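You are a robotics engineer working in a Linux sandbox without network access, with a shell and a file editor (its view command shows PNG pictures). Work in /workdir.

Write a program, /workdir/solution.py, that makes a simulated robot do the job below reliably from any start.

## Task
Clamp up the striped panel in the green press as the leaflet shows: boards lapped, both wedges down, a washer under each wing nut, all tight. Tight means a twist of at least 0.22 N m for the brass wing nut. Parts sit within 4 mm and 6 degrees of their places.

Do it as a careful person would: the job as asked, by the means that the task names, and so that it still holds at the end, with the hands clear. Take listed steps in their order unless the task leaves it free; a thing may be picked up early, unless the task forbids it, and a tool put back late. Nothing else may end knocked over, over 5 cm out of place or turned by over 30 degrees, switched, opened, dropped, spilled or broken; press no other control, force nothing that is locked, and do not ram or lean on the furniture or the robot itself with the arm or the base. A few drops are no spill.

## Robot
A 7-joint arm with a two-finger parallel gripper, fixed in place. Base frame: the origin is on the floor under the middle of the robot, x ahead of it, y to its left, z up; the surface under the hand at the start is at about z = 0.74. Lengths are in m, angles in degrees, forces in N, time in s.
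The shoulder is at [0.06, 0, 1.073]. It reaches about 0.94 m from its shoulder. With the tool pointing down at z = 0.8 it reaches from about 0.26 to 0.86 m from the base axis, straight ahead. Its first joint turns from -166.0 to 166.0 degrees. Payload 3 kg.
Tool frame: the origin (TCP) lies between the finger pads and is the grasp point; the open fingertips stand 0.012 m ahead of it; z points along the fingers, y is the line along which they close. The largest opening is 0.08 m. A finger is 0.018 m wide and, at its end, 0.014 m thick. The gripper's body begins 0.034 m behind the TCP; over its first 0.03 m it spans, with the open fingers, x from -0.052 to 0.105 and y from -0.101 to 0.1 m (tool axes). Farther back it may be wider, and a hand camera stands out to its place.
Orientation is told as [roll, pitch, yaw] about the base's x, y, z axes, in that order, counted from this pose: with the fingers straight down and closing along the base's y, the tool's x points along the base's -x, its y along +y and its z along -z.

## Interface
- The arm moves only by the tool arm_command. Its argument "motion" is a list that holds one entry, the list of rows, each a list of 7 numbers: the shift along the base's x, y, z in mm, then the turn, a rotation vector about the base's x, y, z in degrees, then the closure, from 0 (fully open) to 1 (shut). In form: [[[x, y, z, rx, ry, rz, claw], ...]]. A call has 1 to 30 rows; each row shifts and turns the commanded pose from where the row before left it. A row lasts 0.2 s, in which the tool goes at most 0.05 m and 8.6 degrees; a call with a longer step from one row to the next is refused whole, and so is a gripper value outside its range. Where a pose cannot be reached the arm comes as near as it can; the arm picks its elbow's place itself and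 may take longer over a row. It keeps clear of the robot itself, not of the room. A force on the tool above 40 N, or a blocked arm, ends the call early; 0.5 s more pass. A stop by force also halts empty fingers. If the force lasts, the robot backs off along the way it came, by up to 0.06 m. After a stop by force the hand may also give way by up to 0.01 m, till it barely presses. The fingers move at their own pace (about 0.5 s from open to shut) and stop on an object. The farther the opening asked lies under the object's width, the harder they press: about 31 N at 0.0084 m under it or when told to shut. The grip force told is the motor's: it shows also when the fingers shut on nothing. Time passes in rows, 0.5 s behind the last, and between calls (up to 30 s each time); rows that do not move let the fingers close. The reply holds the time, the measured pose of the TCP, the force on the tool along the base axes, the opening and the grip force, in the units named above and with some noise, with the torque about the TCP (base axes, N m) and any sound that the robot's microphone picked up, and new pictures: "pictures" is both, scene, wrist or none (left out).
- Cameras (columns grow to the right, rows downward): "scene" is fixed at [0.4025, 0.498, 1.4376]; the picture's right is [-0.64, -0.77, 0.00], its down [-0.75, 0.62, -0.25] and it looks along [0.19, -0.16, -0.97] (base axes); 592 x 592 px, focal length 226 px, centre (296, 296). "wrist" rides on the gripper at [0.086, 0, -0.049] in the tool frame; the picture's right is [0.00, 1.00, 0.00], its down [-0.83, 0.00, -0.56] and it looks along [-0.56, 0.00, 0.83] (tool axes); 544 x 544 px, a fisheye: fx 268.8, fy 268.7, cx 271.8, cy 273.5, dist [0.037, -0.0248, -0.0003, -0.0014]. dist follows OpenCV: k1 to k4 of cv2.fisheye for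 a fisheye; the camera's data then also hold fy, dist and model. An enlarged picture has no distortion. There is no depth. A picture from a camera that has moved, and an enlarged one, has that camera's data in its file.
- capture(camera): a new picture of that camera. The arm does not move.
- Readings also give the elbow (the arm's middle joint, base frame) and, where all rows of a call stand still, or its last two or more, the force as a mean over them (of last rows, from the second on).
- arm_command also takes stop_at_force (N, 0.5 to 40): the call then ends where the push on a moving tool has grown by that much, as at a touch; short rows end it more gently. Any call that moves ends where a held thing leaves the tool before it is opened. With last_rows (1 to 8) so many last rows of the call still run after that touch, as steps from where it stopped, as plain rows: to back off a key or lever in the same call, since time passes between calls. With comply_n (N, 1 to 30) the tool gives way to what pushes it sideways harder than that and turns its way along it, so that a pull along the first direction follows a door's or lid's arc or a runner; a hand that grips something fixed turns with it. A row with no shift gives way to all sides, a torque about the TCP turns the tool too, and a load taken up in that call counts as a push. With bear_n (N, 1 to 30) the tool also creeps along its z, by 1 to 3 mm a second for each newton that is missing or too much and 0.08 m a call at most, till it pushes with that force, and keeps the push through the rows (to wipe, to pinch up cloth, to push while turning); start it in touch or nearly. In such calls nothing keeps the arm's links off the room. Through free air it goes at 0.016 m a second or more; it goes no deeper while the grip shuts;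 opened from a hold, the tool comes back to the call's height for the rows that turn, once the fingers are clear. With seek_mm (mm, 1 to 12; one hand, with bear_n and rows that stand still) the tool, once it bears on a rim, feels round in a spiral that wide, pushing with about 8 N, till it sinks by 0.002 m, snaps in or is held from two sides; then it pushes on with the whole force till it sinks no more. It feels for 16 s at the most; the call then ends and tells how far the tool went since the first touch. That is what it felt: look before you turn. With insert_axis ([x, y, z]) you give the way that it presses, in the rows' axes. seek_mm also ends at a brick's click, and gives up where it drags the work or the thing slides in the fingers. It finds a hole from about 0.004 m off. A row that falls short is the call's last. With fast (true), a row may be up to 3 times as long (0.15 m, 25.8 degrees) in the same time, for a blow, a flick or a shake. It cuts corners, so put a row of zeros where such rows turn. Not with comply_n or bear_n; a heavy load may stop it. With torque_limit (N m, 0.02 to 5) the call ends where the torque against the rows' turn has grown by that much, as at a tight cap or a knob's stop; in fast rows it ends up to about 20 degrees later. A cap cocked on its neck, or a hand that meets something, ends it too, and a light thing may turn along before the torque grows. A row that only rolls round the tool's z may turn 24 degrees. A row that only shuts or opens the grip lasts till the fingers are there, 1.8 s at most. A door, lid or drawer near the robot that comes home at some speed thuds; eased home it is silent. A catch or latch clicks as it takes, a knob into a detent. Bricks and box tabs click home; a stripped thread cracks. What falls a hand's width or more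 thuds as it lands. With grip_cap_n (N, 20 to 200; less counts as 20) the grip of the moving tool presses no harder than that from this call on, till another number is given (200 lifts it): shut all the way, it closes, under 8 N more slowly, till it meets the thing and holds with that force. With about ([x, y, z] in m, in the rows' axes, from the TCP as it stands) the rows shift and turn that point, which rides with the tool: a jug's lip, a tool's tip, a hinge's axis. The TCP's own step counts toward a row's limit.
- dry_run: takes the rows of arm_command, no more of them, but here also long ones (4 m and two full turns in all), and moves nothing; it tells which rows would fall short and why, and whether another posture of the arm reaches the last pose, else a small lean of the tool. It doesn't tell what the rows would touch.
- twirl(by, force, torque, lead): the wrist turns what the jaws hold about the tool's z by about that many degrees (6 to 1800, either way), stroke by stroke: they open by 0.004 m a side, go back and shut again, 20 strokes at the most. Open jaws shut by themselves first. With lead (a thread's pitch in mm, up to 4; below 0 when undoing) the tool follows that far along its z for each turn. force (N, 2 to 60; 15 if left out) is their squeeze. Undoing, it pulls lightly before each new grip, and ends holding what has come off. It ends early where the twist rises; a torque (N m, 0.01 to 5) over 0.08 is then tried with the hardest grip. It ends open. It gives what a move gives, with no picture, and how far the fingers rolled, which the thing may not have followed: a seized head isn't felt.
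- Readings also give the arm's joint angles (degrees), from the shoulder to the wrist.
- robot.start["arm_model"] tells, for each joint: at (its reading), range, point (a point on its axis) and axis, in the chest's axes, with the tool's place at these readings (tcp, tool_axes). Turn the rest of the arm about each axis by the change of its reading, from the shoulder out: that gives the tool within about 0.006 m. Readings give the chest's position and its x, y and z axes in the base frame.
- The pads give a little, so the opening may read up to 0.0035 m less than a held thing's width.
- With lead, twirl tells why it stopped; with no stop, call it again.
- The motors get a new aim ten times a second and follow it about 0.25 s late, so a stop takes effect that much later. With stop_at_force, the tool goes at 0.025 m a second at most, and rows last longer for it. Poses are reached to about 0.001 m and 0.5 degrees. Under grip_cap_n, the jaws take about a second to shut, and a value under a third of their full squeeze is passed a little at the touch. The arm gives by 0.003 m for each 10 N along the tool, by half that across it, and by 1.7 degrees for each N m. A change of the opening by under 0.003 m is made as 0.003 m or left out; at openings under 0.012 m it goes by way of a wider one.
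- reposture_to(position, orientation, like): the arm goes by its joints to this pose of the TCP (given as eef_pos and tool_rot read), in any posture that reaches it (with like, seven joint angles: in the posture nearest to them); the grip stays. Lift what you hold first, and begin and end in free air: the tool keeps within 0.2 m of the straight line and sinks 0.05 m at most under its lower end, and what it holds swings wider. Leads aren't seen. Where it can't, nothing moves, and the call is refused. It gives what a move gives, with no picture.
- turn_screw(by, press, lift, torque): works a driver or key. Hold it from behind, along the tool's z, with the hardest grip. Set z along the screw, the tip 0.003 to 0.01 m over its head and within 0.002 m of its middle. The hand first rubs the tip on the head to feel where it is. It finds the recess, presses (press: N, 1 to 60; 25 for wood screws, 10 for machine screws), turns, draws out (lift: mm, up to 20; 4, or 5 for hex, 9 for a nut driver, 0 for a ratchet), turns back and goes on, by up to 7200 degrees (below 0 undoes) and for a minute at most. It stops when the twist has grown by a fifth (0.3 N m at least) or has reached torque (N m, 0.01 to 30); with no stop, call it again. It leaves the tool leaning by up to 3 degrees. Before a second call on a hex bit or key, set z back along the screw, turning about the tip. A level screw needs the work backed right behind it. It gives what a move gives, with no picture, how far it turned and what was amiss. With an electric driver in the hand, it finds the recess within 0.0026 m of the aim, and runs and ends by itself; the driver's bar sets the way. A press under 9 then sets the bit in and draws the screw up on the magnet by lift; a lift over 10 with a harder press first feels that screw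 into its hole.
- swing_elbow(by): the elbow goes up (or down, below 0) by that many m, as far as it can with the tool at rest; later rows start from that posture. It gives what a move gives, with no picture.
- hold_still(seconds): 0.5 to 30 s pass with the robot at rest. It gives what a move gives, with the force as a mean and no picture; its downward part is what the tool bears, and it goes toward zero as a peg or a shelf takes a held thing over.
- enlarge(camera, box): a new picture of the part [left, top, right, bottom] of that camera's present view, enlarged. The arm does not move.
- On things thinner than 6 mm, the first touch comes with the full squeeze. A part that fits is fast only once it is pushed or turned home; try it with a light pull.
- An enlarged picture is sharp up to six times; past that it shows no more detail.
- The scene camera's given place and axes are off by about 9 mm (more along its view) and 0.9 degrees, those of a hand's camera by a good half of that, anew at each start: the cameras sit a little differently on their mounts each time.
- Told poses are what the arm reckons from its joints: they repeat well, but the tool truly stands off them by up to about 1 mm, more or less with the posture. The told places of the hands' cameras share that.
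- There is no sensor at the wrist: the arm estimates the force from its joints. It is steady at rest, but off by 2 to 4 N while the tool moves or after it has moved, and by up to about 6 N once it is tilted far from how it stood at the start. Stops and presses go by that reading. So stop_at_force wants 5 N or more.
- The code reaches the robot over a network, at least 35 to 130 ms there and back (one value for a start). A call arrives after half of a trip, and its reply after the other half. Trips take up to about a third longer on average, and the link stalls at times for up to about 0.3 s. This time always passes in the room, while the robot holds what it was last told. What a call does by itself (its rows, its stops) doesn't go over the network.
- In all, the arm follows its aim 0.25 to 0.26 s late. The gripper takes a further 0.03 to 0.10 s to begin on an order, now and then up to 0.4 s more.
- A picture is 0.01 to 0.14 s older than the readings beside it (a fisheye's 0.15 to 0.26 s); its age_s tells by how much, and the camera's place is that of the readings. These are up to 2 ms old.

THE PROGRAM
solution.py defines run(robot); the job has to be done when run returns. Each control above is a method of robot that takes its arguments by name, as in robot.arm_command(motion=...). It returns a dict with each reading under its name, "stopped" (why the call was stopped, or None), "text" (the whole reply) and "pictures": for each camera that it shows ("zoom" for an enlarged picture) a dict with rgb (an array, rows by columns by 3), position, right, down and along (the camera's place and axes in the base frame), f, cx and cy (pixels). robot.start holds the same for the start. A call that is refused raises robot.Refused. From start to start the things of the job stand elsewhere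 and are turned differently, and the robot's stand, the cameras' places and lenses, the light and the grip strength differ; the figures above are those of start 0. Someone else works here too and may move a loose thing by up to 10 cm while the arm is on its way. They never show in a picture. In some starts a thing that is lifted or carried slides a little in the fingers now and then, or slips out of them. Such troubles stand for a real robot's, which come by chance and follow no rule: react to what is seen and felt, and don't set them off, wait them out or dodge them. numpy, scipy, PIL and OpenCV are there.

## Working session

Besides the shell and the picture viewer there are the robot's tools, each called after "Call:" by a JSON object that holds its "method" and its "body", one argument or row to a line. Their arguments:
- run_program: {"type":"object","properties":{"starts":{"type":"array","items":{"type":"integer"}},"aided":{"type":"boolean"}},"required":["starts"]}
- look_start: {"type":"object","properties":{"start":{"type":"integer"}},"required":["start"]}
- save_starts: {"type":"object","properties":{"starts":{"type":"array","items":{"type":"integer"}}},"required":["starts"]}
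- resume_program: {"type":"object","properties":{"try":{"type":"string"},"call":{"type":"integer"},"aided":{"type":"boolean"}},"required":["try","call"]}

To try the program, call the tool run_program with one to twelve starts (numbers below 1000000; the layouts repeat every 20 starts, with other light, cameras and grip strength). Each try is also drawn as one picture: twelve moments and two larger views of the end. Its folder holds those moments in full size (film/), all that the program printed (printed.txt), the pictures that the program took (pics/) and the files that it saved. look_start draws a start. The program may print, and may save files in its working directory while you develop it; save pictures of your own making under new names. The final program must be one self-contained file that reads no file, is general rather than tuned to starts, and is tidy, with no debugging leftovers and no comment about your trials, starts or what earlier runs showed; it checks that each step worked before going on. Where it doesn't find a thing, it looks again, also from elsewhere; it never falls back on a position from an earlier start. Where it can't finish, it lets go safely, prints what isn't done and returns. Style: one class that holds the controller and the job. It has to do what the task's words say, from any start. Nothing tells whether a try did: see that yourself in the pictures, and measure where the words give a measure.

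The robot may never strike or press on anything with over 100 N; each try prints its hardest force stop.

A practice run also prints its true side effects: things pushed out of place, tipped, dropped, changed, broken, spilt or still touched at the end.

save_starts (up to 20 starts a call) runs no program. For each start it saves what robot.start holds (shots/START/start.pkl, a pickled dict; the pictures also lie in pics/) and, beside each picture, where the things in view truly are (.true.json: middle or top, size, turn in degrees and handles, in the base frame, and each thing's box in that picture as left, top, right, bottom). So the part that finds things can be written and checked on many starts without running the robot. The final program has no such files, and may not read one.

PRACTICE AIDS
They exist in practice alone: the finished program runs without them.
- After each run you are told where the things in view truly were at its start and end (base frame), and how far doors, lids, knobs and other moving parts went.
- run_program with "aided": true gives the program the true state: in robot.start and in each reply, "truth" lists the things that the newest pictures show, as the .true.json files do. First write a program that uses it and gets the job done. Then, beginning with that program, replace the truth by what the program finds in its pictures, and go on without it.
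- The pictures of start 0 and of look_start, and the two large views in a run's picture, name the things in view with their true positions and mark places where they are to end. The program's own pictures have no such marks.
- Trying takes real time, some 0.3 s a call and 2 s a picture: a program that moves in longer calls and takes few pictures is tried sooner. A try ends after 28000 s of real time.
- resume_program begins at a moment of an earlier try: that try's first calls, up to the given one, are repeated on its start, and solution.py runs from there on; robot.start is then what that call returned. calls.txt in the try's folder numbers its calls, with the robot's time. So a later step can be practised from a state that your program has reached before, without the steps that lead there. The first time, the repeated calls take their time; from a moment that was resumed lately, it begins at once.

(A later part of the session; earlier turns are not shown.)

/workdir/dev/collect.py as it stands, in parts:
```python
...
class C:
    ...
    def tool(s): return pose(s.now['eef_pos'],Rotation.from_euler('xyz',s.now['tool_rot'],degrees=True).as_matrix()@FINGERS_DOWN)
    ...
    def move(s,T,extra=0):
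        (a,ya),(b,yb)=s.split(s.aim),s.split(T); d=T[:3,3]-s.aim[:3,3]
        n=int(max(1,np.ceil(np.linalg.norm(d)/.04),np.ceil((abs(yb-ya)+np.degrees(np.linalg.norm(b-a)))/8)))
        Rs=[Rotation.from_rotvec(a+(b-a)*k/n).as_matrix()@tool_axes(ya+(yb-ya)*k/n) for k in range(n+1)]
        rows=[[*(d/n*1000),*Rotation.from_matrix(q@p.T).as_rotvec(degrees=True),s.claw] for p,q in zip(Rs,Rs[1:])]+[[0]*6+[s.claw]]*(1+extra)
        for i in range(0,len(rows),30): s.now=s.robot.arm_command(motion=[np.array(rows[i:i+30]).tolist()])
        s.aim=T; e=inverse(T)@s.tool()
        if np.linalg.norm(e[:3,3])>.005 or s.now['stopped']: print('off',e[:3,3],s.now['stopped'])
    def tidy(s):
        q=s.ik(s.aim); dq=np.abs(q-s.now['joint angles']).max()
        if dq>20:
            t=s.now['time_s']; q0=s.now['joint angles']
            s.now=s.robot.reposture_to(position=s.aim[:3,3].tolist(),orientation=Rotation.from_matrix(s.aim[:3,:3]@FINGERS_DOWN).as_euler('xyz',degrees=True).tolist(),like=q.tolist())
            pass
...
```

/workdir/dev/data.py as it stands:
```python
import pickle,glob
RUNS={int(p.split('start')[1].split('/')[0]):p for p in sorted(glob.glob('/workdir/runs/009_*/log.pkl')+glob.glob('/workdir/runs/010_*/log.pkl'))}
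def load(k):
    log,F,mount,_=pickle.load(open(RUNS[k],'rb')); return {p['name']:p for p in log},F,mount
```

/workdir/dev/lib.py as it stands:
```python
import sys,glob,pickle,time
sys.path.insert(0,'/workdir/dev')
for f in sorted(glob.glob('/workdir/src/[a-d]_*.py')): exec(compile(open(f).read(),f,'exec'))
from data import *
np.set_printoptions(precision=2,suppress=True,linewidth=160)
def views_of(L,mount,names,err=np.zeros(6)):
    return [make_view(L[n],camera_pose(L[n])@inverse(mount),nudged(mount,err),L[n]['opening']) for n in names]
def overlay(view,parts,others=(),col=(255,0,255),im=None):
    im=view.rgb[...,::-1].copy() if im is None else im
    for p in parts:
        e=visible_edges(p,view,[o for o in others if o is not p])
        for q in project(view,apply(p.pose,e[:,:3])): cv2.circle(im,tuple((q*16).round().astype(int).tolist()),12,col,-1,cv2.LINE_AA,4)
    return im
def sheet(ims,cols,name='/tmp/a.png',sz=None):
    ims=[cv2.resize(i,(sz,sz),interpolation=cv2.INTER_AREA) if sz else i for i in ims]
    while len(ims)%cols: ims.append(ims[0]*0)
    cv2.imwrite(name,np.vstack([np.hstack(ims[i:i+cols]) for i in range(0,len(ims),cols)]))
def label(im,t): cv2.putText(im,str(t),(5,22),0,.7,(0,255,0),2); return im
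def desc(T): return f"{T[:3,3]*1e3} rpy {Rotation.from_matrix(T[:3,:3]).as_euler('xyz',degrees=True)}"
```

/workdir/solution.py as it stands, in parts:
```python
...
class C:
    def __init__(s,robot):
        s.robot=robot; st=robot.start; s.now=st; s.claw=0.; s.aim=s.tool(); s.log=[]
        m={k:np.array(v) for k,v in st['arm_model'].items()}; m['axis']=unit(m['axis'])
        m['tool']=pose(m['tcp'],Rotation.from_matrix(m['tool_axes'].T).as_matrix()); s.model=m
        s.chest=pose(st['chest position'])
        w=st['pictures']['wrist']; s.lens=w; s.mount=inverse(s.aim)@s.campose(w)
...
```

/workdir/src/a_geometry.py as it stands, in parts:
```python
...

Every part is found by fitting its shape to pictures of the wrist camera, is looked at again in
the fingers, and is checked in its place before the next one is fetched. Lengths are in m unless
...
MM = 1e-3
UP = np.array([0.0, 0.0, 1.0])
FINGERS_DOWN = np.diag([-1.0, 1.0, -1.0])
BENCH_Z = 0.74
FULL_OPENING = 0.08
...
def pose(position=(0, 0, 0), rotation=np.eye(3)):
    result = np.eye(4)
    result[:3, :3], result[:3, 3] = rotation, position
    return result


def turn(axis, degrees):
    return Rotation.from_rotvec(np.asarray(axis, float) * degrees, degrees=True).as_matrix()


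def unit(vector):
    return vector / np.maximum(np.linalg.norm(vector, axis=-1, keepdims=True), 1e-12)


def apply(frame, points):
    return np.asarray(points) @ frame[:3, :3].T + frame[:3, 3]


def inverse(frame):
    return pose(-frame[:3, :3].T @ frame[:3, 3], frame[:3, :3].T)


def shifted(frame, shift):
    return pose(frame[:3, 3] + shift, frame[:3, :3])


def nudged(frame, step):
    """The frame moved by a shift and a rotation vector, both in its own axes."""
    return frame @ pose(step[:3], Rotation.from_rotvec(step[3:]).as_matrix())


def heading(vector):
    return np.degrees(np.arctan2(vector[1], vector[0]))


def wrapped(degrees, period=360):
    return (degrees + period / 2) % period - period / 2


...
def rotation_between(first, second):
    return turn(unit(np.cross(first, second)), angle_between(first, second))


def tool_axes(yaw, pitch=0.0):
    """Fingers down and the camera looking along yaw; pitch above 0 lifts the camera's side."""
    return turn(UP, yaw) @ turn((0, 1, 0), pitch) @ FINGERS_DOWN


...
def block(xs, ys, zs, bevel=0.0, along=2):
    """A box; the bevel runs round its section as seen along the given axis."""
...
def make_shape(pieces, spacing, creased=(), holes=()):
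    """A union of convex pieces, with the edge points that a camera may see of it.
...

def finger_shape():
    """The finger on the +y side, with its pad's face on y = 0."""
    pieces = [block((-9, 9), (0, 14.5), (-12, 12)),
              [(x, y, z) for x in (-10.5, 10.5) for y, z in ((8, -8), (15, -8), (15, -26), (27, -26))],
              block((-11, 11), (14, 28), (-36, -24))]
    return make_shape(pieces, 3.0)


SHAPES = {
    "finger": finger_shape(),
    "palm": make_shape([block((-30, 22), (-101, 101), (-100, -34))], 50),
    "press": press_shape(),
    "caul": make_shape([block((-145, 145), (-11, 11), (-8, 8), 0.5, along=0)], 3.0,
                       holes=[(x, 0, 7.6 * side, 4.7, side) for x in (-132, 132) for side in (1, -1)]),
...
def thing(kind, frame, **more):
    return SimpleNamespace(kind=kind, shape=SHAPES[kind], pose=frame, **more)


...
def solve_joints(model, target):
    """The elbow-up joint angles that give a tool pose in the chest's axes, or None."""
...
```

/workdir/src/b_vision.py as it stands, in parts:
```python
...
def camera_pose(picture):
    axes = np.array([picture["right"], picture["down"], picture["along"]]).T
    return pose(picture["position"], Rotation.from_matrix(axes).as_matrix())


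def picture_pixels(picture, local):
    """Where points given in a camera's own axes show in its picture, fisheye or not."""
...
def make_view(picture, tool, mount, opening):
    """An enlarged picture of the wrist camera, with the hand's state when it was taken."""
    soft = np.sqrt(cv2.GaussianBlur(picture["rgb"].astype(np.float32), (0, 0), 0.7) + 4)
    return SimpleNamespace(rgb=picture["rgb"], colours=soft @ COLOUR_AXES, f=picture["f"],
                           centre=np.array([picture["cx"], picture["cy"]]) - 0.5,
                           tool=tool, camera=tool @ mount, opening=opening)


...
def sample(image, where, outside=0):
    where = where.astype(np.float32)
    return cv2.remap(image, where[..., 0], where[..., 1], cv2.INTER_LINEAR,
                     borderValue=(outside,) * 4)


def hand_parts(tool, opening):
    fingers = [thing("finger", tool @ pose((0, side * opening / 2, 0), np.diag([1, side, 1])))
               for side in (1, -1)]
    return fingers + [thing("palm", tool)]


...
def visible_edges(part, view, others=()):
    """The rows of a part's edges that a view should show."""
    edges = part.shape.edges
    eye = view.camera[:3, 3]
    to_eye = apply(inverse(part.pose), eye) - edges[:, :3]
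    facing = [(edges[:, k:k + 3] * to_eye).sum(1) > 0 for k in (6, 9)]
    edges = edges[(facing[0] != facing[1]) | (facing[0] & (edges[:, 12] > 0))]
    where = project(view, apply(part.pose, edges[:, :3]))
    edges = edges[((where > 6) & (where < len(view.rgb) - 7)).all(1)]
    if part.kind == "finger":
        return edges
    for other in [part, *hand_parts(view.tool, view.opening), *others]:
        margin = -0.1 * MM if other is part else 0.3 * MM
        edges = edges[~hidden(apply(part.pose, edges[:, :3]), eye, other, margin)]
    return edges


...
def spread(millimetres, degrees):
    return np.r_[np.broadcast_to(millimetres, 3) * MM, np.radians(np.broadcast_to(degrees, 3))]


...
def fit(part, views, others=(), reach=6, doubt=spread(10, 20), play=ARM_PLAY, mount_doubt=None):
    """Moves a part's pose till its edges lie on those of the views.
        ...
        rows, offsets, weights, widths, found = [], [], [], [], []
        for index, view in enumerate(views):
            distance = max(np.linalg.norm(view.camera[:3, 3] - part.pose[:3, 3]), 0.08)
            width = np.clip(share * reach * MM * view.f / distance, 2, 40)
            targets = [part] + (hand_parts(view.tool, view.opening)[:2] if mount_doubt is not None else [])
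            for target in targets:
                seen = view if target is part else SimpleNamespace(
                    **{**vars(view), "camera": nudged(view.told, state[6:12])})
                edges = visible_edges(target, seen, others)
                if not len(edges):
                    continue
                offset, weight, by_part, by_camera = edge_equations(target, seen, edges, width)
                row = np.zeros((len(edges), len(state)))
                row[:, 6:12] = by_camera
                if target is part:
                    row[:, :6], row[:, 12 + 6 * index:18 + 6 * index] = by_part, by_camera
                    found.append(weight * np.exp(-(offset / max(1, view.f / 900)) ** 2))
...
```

View /tmp/a.png

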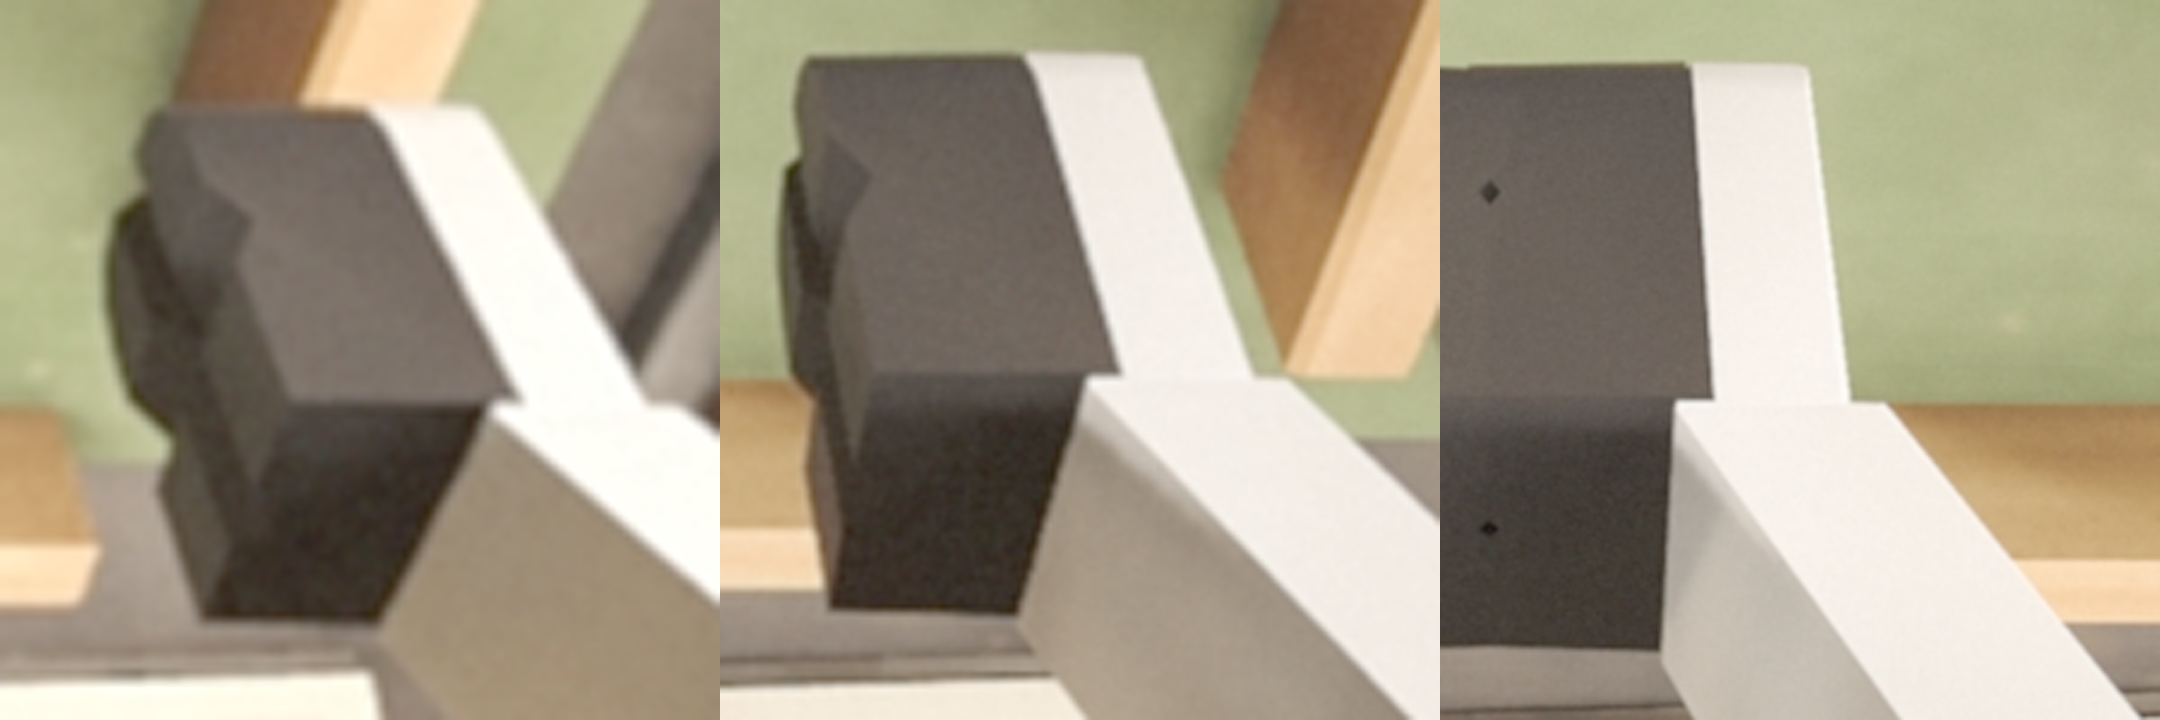

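```bash
cd /workdir && cat > /tmp/x.py <<'E'
def run(robot):
    s=C(robot); np.set_printoptions(precision=2,suppress=True,linewidth=160)
    def err(T):
        t=s.tool(); return np.r_[(t[:3,3]-T[:3,3])*1e3,Rotation.from_matrix(t[:3,:3]@T[:3,:3].T).as_rotvec(degrees=True)]
    def go(T,name,holds=3):
        s.aim=s.tool(); t=s.now['time_s']; s.move(T,-1); print(name,round(s.now['time_s']-t,1),err(T))
        for i in range(holds):
            s.now=robot.arm_command(motion=[[[0]*7]]); print('    ',round(s.now['time_s']-t,1),err(T))
    A=pose((.45,.2,1.0),tool_axes(10)); B=pose((.5,-.1,.9),tool_axes(-20,20)); D=pose((.4,.5,.88),tool_axes(100))
    for T,n in((A,'A'),(B,'B'),(D,'D')):
        go(T,n,2); go(T,n+' again',1); go(T,n+' again',0)
    for d in((.3,0,0),(.3,0,0),(-.3,0,0),(0,.5,0),(0,-.5,0),(0,0,-1),(0,0,1),(0,0,-10),(0,0,-30),(0,0,40)):
        D=shifted(D,np.array(d)*MM); go(D,str(d),0)
    print(s.now['text'])
E
sed -i 's/s.aim=T; e=inverse(T)@s.tool()/s.aim=T; e=inverse(T)@s.tool()/' dev/collect.py; cat src/a_geometry.py dev/collect.py /tmp/x.py > solution.py
```

```text
(no output)
```

Call:
{"method": "run_program", "body": {
  "starts": [0]
}}

```text
start 0: the program ran to its end; ended at 29 s after 28 calls; force stops 0; side effects: none; picture: runs/011_start0/film.png
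truly, at the start (base frame, m): walnut edge board middle [0.543, 0.47, 0.755], turned -82.0 degrees; pale lapped board middle [0.517, 0.66, 0.755], turned -82.0 degrees; walnut lapped board middle [0.288, 0.632, 0.755], turned -1.0 degrees; pale lapped board middle [0.534, 0.534, 0.755], turned -82.0 degrees; walnut lapped board middle [0.525, 0.597, 0.755], turned -82.0 degrees; pale edge board middle [0.398, 0.583, 0.755], turned 8.0 degrees; beech wedge middle [0.335, 0.464, 0.774], turned -123.0 degrees; beech wedge middle [0.321, 0.414, 0.774], turned 31.0 degrees; oak caul middle [0.536, 0.021, 0.756], turned 2.0 degrees; thick washer middle [0.564, -0.184, 0.758], turned -88.0 degrees; oak caul middle [0.538, -0.027, 0.756], turned 2.0 degrees; thick washer middle [0.604, -0.182, 0.758], turned -88.0 degrees; oak caul middle [0.54, -0.075, 0.756], turned 2.0 degrees; thick washer middle [0.643, -0.18, 0.758], turned -88.0 degrees; oak caul middle [0.542, -0.123, 0.756], turned 2.0 degrees; thick washer middle [0.683, -0.179, 0.758], turned -88.0 degrees
truly, at the end (base frame, m): walnut edge board middle [0.543, 0.47, 0.755], turned -82.0 degrees; pale lapped board middle [0.517, 0.66, 0.755], turned -82.0 degrees; walnut lapped board middle [0.288, 0.632, 0.755], turned -1.0 degrees; pale lapped board middle [0.534, 0.534, 0.755], turned -82.0 degrees; walnut lapped board middle [0.525, 0.597, 0.755], turned -82.0 degrees; pale edge board middle [0.398, 0.583, 0.755], turned 8.0 degrees; beech wedge middle [0.335, 0.464, 0.774], turned -123.0 degrees; beech wedge middle [0.321, 0.414, 0.774], turned 31.0 degrees; oak caul middle [0.536, 0.021, 0.756], turned 2.0 degrees; thick washer middle [0.564, -0.184, 0.758], turned -88.0 degrees; oak caul middle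 [0.538, -0.027, 0.756], turned 2.0 degrees; thick washer middle [0.604, -0.182, 0.758], turned -88.0 degrees; oak caul middle [0.54, -0.075, 0.756], turned 2.0 degrees; thick washer middle [0.643, -0.18, 0.758], turned -88.0 degrees; oak caul middle [0.542, -0.123, 0.756], turned 2.0 degrees; thick washer middle [0.683, -0.179, 0.758], turned -88.0 degrees
A 2.0 [-0.3   0.   -0.3   0.1   0.02  0.1 ]
     2.8 [-0.3   0.    0.    0.02 -0.1   0.  ]
     3.6 [-0.3   0.1   0.1   0.02 -0.1   0.  ]
A again 0.8 [-0.3   0.1   0.1   0.02 -0.1   0.  ]
     1.6 [-0.3   0.1   0.1   0.02 -0.1   0.  ]
A again 0.9 [-0.3   0.1   0.1   0.02 -0.1   0.  ]
B 2.5 [ 0.5   0.3  -0.7   0.31  0.31  0.33]
     3.3 [ 0.6   0.8  -0.5   0.28  0.22 -0.07]
     4.2 [ 0.5   0.6  -0.5   0.31  0.31 -0.17]
B again 0.8 [-0.2  -0.3   0.6  -0.03 -0.09  0.4 ]
     1.6 [-0.2  -0.3   0.4  -0.03 -0.09  0.4 ]
B again 0.8 [ 0.5   0.7   0.6  -0.03 -0.09 -0.1 ]
D 4.2 [-0.7  -0.5   0.1  -0.18 -0.13 -0.1 ]
     5.0 [-0.7  -0.4   0.4   0.02 -0.1  -0.2 ]
     5.9 [-0.7  -0.4   0.4   0.02 -0.1  -0.2 ]
D again 0.8 [ 0.2   0.2  -0.6  -0.08 -0.12 -0.2 ]
     1.6 [ 0.2   0.3  -0.4   0.02 -0.1  -0.2 ]
D again 0.8 [ 0.4   0.1   0.7   0.02 -0.1   0.3 ]
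(0.3, 0, 0) 0.8 [-0.1   0.   -0.3  -0.31  0.05 -0.1 ]
(0.3, 0, 0) 0.8 [-0.2  -0.9  -0.6   0.28  0.15  0.  ]
(-0.3, 0, 0) 0.8 [-0.1   0.5   0.1  -0.16 -0.23  0.  ]
(0, 0.5, 0) 0.9 [ 0.2  -0.2  -0.1   0.18  0.13  0.  ]
(0, -0.5, 0) 0.8 [-0.    0.4   0.    0.18  0.13  0.  ]
(0, 0, -1) 0.8 [ 0.1   0.   -0.1  -0.16 -0.23  0.  ]
(0, 0, 1) 0.8 [-0.3  -0.7   0.8  -0.14 -0.33  0.  ]
(0, 0, -10) 0.8 [ 0.4   0.3  -0.1  -0.28  0.46 -0.  ]
(0, 0, -30) 0.9 [-0.1   0.7   0.3   0.2   0.03 -0.  ]
(0, 0, 40) 0.8 [-0.   -0.7   0.2   0.2   0.03 -0.  ]
time_s: 29.2
eef_pos: [0.4003, 0.4993, 0.8802]
tool_rot: [0.0, -0.2, 100.0]
force: [1.3, -0.3, -0.4]
ft_torque: [0.05, 0.13, 0.1]
gripper_width: 0.08
gripper_force: 0.1
joint angles: [65.0, 24.6, -9.6, 115.6, 6.4, 40.2, -48.6]
elbow: [0.1589, 0.1801, 1.3269]
joints allow a turn about the tool's z of: [200.0, -200.0]
chest position: [0.0, 0.0001, 1.073]
chest axes: [[1.0, 0.0, 0.0], [0.0, 1.0, 0.0], [0.0, 0.0, 1.0]]
```

```bash
cd /workdir && cat > /tmp/x.py <<'E'
def run(robot):
    s=C(robot); np.set_printoptions(precision=2,suppress=True,linewidth=160)
    A=pose((.5,0,.9),tool_axes(0)); s.move(A); s.tidy(); s.move(A,3); P0=s.tool()
    def step(d,n,rows=1):
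        out=[]
        for i in range(n):
            s.now=robot.arm_command(motion=[[[*(np.array(d)/rows).tolist(),0]]*rows]); out.append(np.r_[(s.tool()[:3,3]-P0[:3,3])*1e3,s.now['tool_rot']])
        print('step',d,rows); o=np.array(out).T
        for nm,r in zip('xyzrpw',o): print(' ',nm,' '.join(f'{v:.1f}' for v in r))
    step([0,.2,0,0,0,0],12); step([0,-.2,0,0,0,0],12); step([0,0,-.2,0,0,0],12); step([0,0,-2,0,0,0],10,2);step([0,0,2,0,0,0],10,2)
E
cat src/a_geometry.py dev/collect.py /tmp/x.py > solution.py
```

```text
(no output)
```

Call:
{"method": "run_program", "body": {
  "starts": [0]
}}

```text
start 0: the program ran to its end; ended at 57 s after 59 calls; force stops 0; side effects: none; picture: runs/012_start0/film.png
truly, at the start (base frame, m): walnut edge board middle [0.543, 0.47, 0.755], turned -82.0 degrees; pale lapped board middle [0.517, 0.66, 0.755], turned -82.0 degrees; walnut lapped board middle [0.288, 0.632, 0.755], turned -1.0 degrees; pale lapped board middle [0.534, 0.534, 0.755], turned -82.0 degrees; walnut lapped board middle [0.525, 0.597, 0.755], turned -82.0 degrees; pale edge board middle [0.398, 0.583, 0.755], turned 8.0 degrees; beech wedge middle [0.335, 0.464, 0.774], turned -123.0 degrees; beech wedge middle [0.321, 0.414, 0.774], turned 31.0 degrees; oak caul middle [0.536, 0.021, 0.756], turned 2.0 degrees; thick washer middle [0.564, -0.184, 0.758], turned -88.0 degrees; oak caul middle [0.538, -0.027, 0.756], turned 2.0 degrees; thick washer middle [0.604, -0.182, 0.758], turned -88.0 degrees; oak caul middle [0.54, -0.075, 0.756], turned 2.0 degrees; thick washer middle [0.643, -0.18, 0.758], turned -88.0 degrees; oak caul middle [0.542, -0.123, 0.756], turned 2.0 degrees; thick washer middle [0.683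, -0.179, 0.758], turned -88.0 degrees
truly, at the end (base frame, m): walnut edge board middle [0.543, 0.47, 0.755], turned -82.0 degrees; pale lapped board middle [0.517, 0.66, 0.755], turned -82.0 degrees; walnut lapped board middle [0.288, 0.632, 0.755], turned -1.0 degrees; pale lapped board middle [0.534, 0.534, 0.755], turned -82.0 degrees; walnut lapped board middle [0.525, 0.597, 0.755], turned -82.0 degrees; pale edge board middle [0.398, 0.583, 0.755], turned 8.0 degrees; beech wedge middle [0.335, 0.464, 0.774], turned -123.0 degrees; beech wedge middle [0.321, 0.414, 0.774], turned 31.0 degrees; oak caul middle [0.536, 0.021, 0.756], turned 2.0 degrees; thick washer middle [0.564, -0.184, 0.758], turned -88.0 degrees; oak caul middle [0.538, -0.027, 0.756], turned 2.0 degrees; thick washer middle [0.604, -0.182, 0.758], turned -88.0 degrees; oak caul middle [0.54, -0.075, 0.756], turned 2.0 degrees; thick washer middle [0.643, -0.18, 0.758], turned -88.0 degrees; oak caul middle [0.542, -0.123, 0.756], turned 2.0 degrees; thick washer middle [0.683, -0.179, 0.758], turned -88.0 degrees
step [0, 0.2, 0, 0, 0, 0] 1
  x 0.0 0.6 0.6 0.6 0.6 0.6 0.6 0.4 0.4 0.4 0.4 0.4
  y 0.0 0.7 0.7 0.7 0.7 0.7 0.7 2.0 2.0 2.0 2.0 2.0
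  z 0.0 -0.2 -0.2 -0.2 -0.2 -0.2 -0.2 -0.1 -0.1 -0.1 -0.1 -0.1
  r 0.0 0.0 0.0 0.0 0.0 0.0 0.0 0.0 0.0 0.0 0.0 0.0
  p 0.0 0.0 0.0 0.0 0.0 0.0 0.0 0.0 0.0 0.0 0.0 0.0
  w 0.0 0.0 0.0 0.0 0.0 0.0 0.0 0.0 0.0 0.0 0.0 0.0
step [0, -0.2, 0, 0, 0, 0] 1
  x 0.4 0.4 0.4 0.4 0.4 0.7 0.6 0.6 0.6 0.8 0.7 0.8
  y 2.0 2.0 2.0 2.0 2.0 1.3 1.5 1.5 1.5 0.2 0.2 0.2
  z -0.1 -0.1 -0.1 -0.1 -0.1 -0.1 -0.1 -0.1 -0.1 0.0 -0.1 0.0
  r 0.0 0.0 0.0 0.0 0.0 0.0 0.0 0.0 0.0 0.0 0.0 0.0
  p 0.0 0.0 0.0 0.0 0.0 0.0 0.0 0.0 0.0 0.0 0.0 0.0
  w 0.0 0.0 0.0 0.0 0.0 0.0 0.0 0.0 0.0 0.0 0.0 0.0
step [0, 0, -0.2, 0, 0, 0] 1
  x 0.8 0.6 0.7 0.7 0.6 0.7 0.8 0.9 0.8 0.8 0.8 0.6
  y 0.2 0.0 0.0 0.0 0.0 0.0 -0.1 -0.1 -0.1 -0.1 -0.1 -0.1
  z 0.0 -1.3 -1.1 -1.1 -1.2 -1.1 -2.2 -2.0 -2.0 -2.1 -2.1 -3.1
  r 0.0 0.0 0.0 0.0 0.0 0.0 0.0 0.0 0.0 0.0 0.0 0.0
  p 0.0 0.0 0.0 0.0 0.0 0.0 0.0 0.0 0.0 0.0 0.0 0.0
  w 0.0 0.0 0.0 0.0 0.0 0.0 0.0 0.0 0.0 0.0 0.0 0.0
step [0, 0, -2, 0, 0, 0] 2
  x 0.6 0.9 0.7 0.6 0.6 0.7 0.9 1.0 0.9 0.8
  y 0.0 0.0 -0.3 -0.1 0.1 0.0 0.0 0.1 0.2 0.1
  z -4.7 -7.0 -8.4 -10.8 -13.1 -14.2 -16.4 -18.6 -21.3 -22.4
  r 0.0 0.0 0.0 0.0 0.0 0.0 0.0 0.0 0.0 0.0
  p 0.0 0.0 0.0 0.0 0.0 0.0 0.0 0.0 0.0 0.0
  w 0.0 0.0 0.0 0.0 0.0 0.0 0.0 0.0 0.0 0.0
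step [0, 0, 2, 0, 0, 0] 2
  x 0.9 0.7 0.6 0.6 0.6 0.7 0.5 0.6 0.5 0.3
  y 0.2 0.3 0.1 0.0 -0.1 0.0 0.4 0.1 0.3 0.3
  z -21.1 -18.8 -16.8 -14.7 -13.1 -10.9 -8.6 -6.5 -5.1 -3.0
  r 0.0 0.0 0.0 0.0 0.0 0.0 0.0 0.0 0.0 0.0
  p 0.0 0.0 0.0 0.0 0.0 0.0 0.0 0.0 0.0 0.0
  w 0.0 0.1 0.0 0.0 0.0 0.0 0.0 0.0 0.0 0.0
```

```bash
cd /workdir
cat > src/e_arm.py <<'E'


# ---------------------------------------------------------------- the controller and the job

class PanelClamper:
    def __init__(self, robot):
        self.robot = robot
        self.reading = robot.start
        self.claw = 0.0
        self.arm = {key: np.array(value, float) for key, value in robot.start["arm_model"].items()}
        self.arm["axis"] = unit(self.arm["axis"])
        self.arm["tool"] = pose(self.arm["tcp"],
                                Rotation.from_matrix(self.arm["tool_axes"].T).as_matrix())
        self.chest = pose(robot.start["chest position"], np.array(robot.start["chest axes"]).T)
        self.lens = robot.start["pictures"]["wrist"]
        self.told_mount = inverse(self.tool) @ camera_pose(self.lens)
        self.mount = self.told_mount
        self.press = None
        self.mats = []
        self.placed = []
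        self.loose = []
        self.held = None

    # ------------------------------------------------------------ moving

    @property
    def tool(self):
        tilt = Rotation.from_euler("xyz", self.reading["tool_rot"], degrees=True).as_matrix()
        return pose(self.reading["eef_pos"], tilt @ FINGERS_DOWN)

    @property
    def opening(self):
        return self.reading["gripper_width"]

    def joints_for(self, target):
        return solve_joints(self.arm, inverse(self.chest) @ target)

    def command(self, rows, **options):
        """Runs rows of shifts (mm) and turns (degrees); tells whether all of them ran."""
        rows = [[*map(float, row), self.claw] for row in rows]
        for first in range(0, len(rows), 30):
            self.reading = self.robot.arm_command(motion=[rows[first:first + 30]], **options)
            if self.reading["stopped"]:
                return False
        return True

    def move(self, *targets, stride=40, rest=0, **options):
        """Goes straight from pose to pose, by stride mm a row, and rests for some rows."""
        rows, start = [], self.tool
        for target in targets:
            rows += rows_between(start, target, stride)
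            start = target
        return self.command(rows + [np.zeros(6)] * rest, **options)

    def settle(self, target):
        """Comes to a pose finely. The arm ignores steps under 1 mm, so it goes by way of a lift."""
        for _ in range(3):
            if np.linalg.norm(self.tool[:3, 3] - target[:3, 3]) < 0.25 * MM:
                return
            self.move(shifted(target, 3 * MM * UP))
            self.move(target, rest=1)

    def set_opening(self, opening):
        self.claw = float(np.clip(1 - opening / FULL_OPENING, 0, 1))
        self.command([np.zeros(6)] * 2)

    def travel(self, target, rest=0):
        """Goes up, over everything on the bench, and down to a pose."""
        stops = []
        for end in (self.tool, target):
            stops.append(shifted(end, UP * max(0.0, CRUISE_Z - self.lowest_point(end))))
        if not self.move(*stops, target, rest=rest):
            raise Mishap(f"the arm was stopped on its way: {self.reading['stopped']}")

    def lowest_point(self, tool):
        parts = hand_parts(tool, self.opening)
        points = [apply(part.pose, part.shape.points) for part in parts]
        if self.held:
            points.append(apply(tool @ self.held.grip, self.held.shape.points))
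        return np.vstack(points)[:, 2].min()

    def lift_elbow(self):
        """The elbow wanders sideways over long moves; this brings it back over the arm."""
        joints = self.joints_for(self.tool)
        if joints is None or abs(joints[4] - self.reading["joint angles"][4]) < 12:
            return
        try:
            self.reading = self.robot.reposture_to(
                position=list(self.reading["eef_pos"]), orientation=list(self.reading["tool_rot"]),
                like=joints.tolist())
        except self.robot.Refused as refusal:
            print(f"The elbow stays where it is: {refusal}")

    # ------------------------------------------------------------ looking

    def look(self, points):
        """An enlarged picture of the wrist camera that spans these points."""
        where = picture_pixels(self.lens, apply(inverse(self.tool @ self.mount), points))
        middle = np.clip((where.min(0) + where.max(0)) / 2, 90, 454)
        half = np.clip((where.max(0) - where.min(0)) / 2, 45, None)
        box = np.clip([*(middle - half), *(middle + half)], 40, 504).astype(int).tolist()
        picture = self.robot.enlarge(camera="wrist", box=box)["pictures"]["zoom"]
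        tool = camera_pose(picture) @ inverse(self.told_mount)
        return make_view(picture, tool, self.mount, self.opening)

    def bring_camera(self, eye, yaw, pitches=(0, -10, -20)):
        """Brings the camera to a place, or as near to it as the arm reaches."""
        inward = unit(np.r_[self.chest[:2, 3] - eye[:2], 0])
        for shortfall in np.arange(0, 0.2, 0.02):
            for pitch in pitches:
                axes = tool_axes(yaw, pitch)
                target = pose(eye + shortfall * inward - axes @ self.mount[:3, 3], axes)
                if self.joints_for(target) is not None:
                    self.travel(target, rest=2)
                    return
        raise Mishap("a viewpoint is out of reach")

    def look_round(self, centre, points, yaw, offsets, pitches=(0, -10, -20)):
        """Pictures of points from several places, given as offsets (ahead, left, up) from a centre."""
        views = []
        for offset in offsets:
            self.bring_camera(centre + turn(UP, yaw) @ offset, yaw, pitches)
            views.append(self.look(points))
        return views

    def find_press(self):
        """Finds the press, and from it and the fingers how the camera truly sits on the hand."""
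        rough = green_base(self.robot.start["pictures"].values(), (0, 0), 0.9)
        for azimuth in (0, 45, -45, 90, -90):
            if rough is not None:
                break
            self.bring_camera(turn(UP, azimuth) @ (0.35, 0, 0) + (BENCH_Z + 0.38) * UP, azimuth, (20, 0))
            rough = green_base(self.robot.capture(camera="wrist")["pictures"].values(), (0, 0), 0.9)
        if rough is None:
            raise Mishap("the green press was not found")
        centre, yaw = rough[:3, 3], heading(rough[:3, 1])
        frame = apply(rough, block((-185, 185), (-125, 125), (0, 60)) * MM)
        views = self.look_round(centre, frame, yaw, [(-0.06, 0, 0.34)], (20, 10, 0))
        self.lift_elbow()
        closer = green_base(self.robot.capture(camera="wrist")["pictures"].values(), centre[:2], 0.3)
        rough = rough if closer is None else closer
        views += self.look_round(centre, frame, yaw, [(-0.15, 0.12, 0.28), (-0.15, -0.12, 0.28)])
        views += self.look_round(centre, frame, yaw + 90, [(-0.19, 0, 0.26)])
        self.travel(pose(apply(rough, (0, -0.12, 0.11)), tool_axes(yaw)))
        for opening in (0.03, FULL_OPENING):
            self.set_opening(opening)
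            self.command([np.zeros(6)] * 2)
            width = opening / 2 / MM + 25
            views.append(self.look(apply(self.tool, block((0, 9), (-width, width), (-10, 40)) * MM)))
        self.press, self.mount = calibrate(rough, views, self.mount)
        if self.press.support < 0.6:
            raise Mishap("the press does not look as it should")
E
cat > src/c_motion.py <<'E'


# ---------------------------------------------------------------- paths

CRUISE_Z = BENCH_Z + 0.095


class Mishap(Exception):
    """A step did not go as planned."""


def lean_and_yaw(frame):
    """A tool pose as a lean from the vertical and a yaw that the wrist reaches without wrapping."""
    lean = rotation_between(-UP, frame[:3, 2])
    middle = heading(frame[:3, 3]) + 45
    yaw = middle + wrapped(heading(-lean.T @ frame[:3, 0]) - middle)
    return Rotation.from_matrix(lean).as_rotvec(degrees=True), yaw


def rows_between(start, end, stride):
    """Rows of a straight move. A last row of 3 mm makes the arm land within about 0.2 mm."""
    (lean, yaw), (end_lean, end_yaw) = lean_and_yaw(start), lean_and_yaw(end)
    shift = (end[:3, 3] - start[:3, 3]) / MM
    length = np.linalg.norm(shift)
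    angle = abs(end_yaw - yaw) + np.linalg.norm(end_lean - lean)
    if length < 0.05 and angle < 0.05:
        return []
    tail = 3 / length if length > 6 and stride > 3 else 0
    count = int(np.ceil(max(length * (1 - tail) / stride, angle / 8)))
    shares = np.unique([*np.linspace(0, 1 - tail, count + 1), 1])
    angle_shares = np.minimum(shares / (1 - tail), 1)
    axes = [turn(lean + (end_lean - lean) * share, 1) @ tool_axes(yaw + (end_yaw - yaw) * share)
            for share in angle_shares]
    return [np.r_[shift * share, Rotation.from_matrix(after @ before.T).as_rotvec(degrees=True)]
            for share, before, after in zip(np.diff(shares), axes, axes[1:])]
E
cat > src/d_find.py <<'E'


# ---------------------------------------------------------------- finding things

def ground_grid(centre, half, step, height):
    ticks = np.arange(-half, half, step)
    xs, ys = np.meshgrid(ticks + centre[0], ticks + centre[1])
    return np.dstack([xs, ys, np.full_like(xs, height)])


def log_colours(rgb):
    return np.log(cv2.GaussianBlur(rgb.astype(np.float32), (0, 0), 1) + 6)


def is_green(colours):
    red, green, blue = np.moveaxis(colours, -1, 0)
    return (green - 0.7 * red - 0.3 * blue > 0.075) & (green > blue + 0.1) & (green > red - 0.05)


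def green_base(pictures, centre, half):
    """The rough pose of the press's green base, its y pointing away from the robot, or None."""
    step, best, least = 4 * MM, None, 0.08
    grid = ground_grid(centre, half, step, BENCH_Z + 18 * MM)
    for picture in pictures:
        where = picture_pixels(picture, apply(inverse(camera_pose(picture)), grid))
        mask = is_green(log_colours(sample(picture["rgb"], where))).astype(np.uint8)
        mask = cv2.morphologyEx(mask, cv2.MORPH_CLOSE, np.ones((7, 7), np.uint8))
        for outline in cv2.findContours(mask, cv2.RETR_EXTERNAL, cv2.CHAIN_APPROX_NONE)[0]:
            middle, sides, angle = cv2.minAreaRect(outline)
            misfit = np.abs(np.sort(sides) * step - (0.19, 0.31)).sum()
            if misfit < least:
                place = grid[0, 0] + np.r_[middle, 0] * step
                across = heading(place) + wrapped(angle + 90 * (sides[0] > sides[1]) - heading(place), 180)
                best, least = pose(place, turn(UP, across - 90)), misfit
    return best


def calibrate(rough, views, mount):
    """The press's pose and the camera's mount that fit views of the press and the fingers."""
    guesses = [thing("press", rough @ pose(rotation=turn(UP, angle))) for angle in (0, 180)]
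    for guess in guesses:
        fit(guess, views[:1], reach=20, doubt=spread((20, 20, 6), (0.7, 0.7, 4)))
    press = max(guesses, key=lambda guess: guess.support)
    for reach in (12, 6, 2):
        correction = fit(press, views, reach=reach, doubt=spread(10, (1, 1, 2)),
                         mount_doubt=spread(5, 0.7))
        mount = nudged(mount, correction)
        for view in views:
            view.camera = view.tool @ mount
    return press, mount
E
python3 - <<'E'
s=open('/workdir/src/a_geometry.py').read()
a=s.index('def finger_shape'); b=s.index('SHAPES = {')
s=s[:a]+'''def finger_shape():
    """The finger on the +y side, its pad's face on y = 0. Its edges are those of its front."""
    shape = make_shape([block((-9, 9), (0, 14), (-6, 12)),
                        [(x, y, z) for x in (-10, 10) for y, z in ((6, -4), (14, -4), (14, -26), (27, -26))],
                        block((-11, 11), (14, 28), (-36, -24))], 2.0)
    tip = [(8.75, y, 11, 0, 1, 0) for y in np.arange(1.5, 12, 0.25)]
    sides = [(8.75, y, z, 0, 0, 1) for y in (8.3, 13.0) for z in np.arange(-2, 9, 0.25)]
    shape.marks = np.array(tip + sides) * (MM, MM, MM, 1, 1, 1)
    return shape


'''+s[b:]
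open('/workdir/src/a_geometry.py','w').write(s)
s=open('/workdir/src/b_vision.py').read()
s=s.replace('''    if part.kind == "finger":
        return edges
''','')
s=s.replace("edges = visible_edges(target, seen, others)","edges = visible_edges(part, seen, others) if target is part else target.shape.marks")
open('/workdir/src/b_vision.py','w').write(s)
E
cat > dev/hook.py <<'E'


import pickle as _pk, time as _tm
np.set_printoptions(precision=2,suppress=True,linewidth=170)
LOG=[]
def desc(T): return f"{T[:3,3]*1e3} rpy {Rotation.from_matrix(T[:3,:3]).as_euler('xyz',degrees=True)}"
_look=PanelClamper.look
def _logged(self,points):
    v=_look(self,points); LOG.append(SimpleNamespace(**{k:x for k,x in vars(v).items() if k in('f','centre','tool','camera','opening')},jpg=cv2.imencode('.png',v.rgb)[1],tag=getattr(self,'tag',''))); return v
PanelClamper.look=_logged
def save(**more): _pk.dump(dict(views=LOG,**more),open('log.pkl','wb'))
E
cat > dev/build.sh <<'E'
#!/bin/sh
# build.sh            -> final solution.py ; build.sh x.py -> with dev hook and x.py's run()
cd /workdir
if [ -n "$1" ]; then cat src/[a-y]_*.py dev/hook.py "$@" > solution.py; else cat src/[a-z]_*.py > solution.py; fi
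python3 -m py_compile solution.py
E
chmod +x dev/build.sh
cat > /tmp/x.py <<'E'
def run(robot):
    s=PanelClamper(robot); SHAPES['finger'].marks=SHAPES['finger'].marks[:0]
    s.find_press(); print(desc(s.press.pose),s.press.support); save(press=s.press.pose,mount=s.mount,told=s.told_mount)
E
dev/build.sh /tmp/x.py
```

```text
(no output)
```

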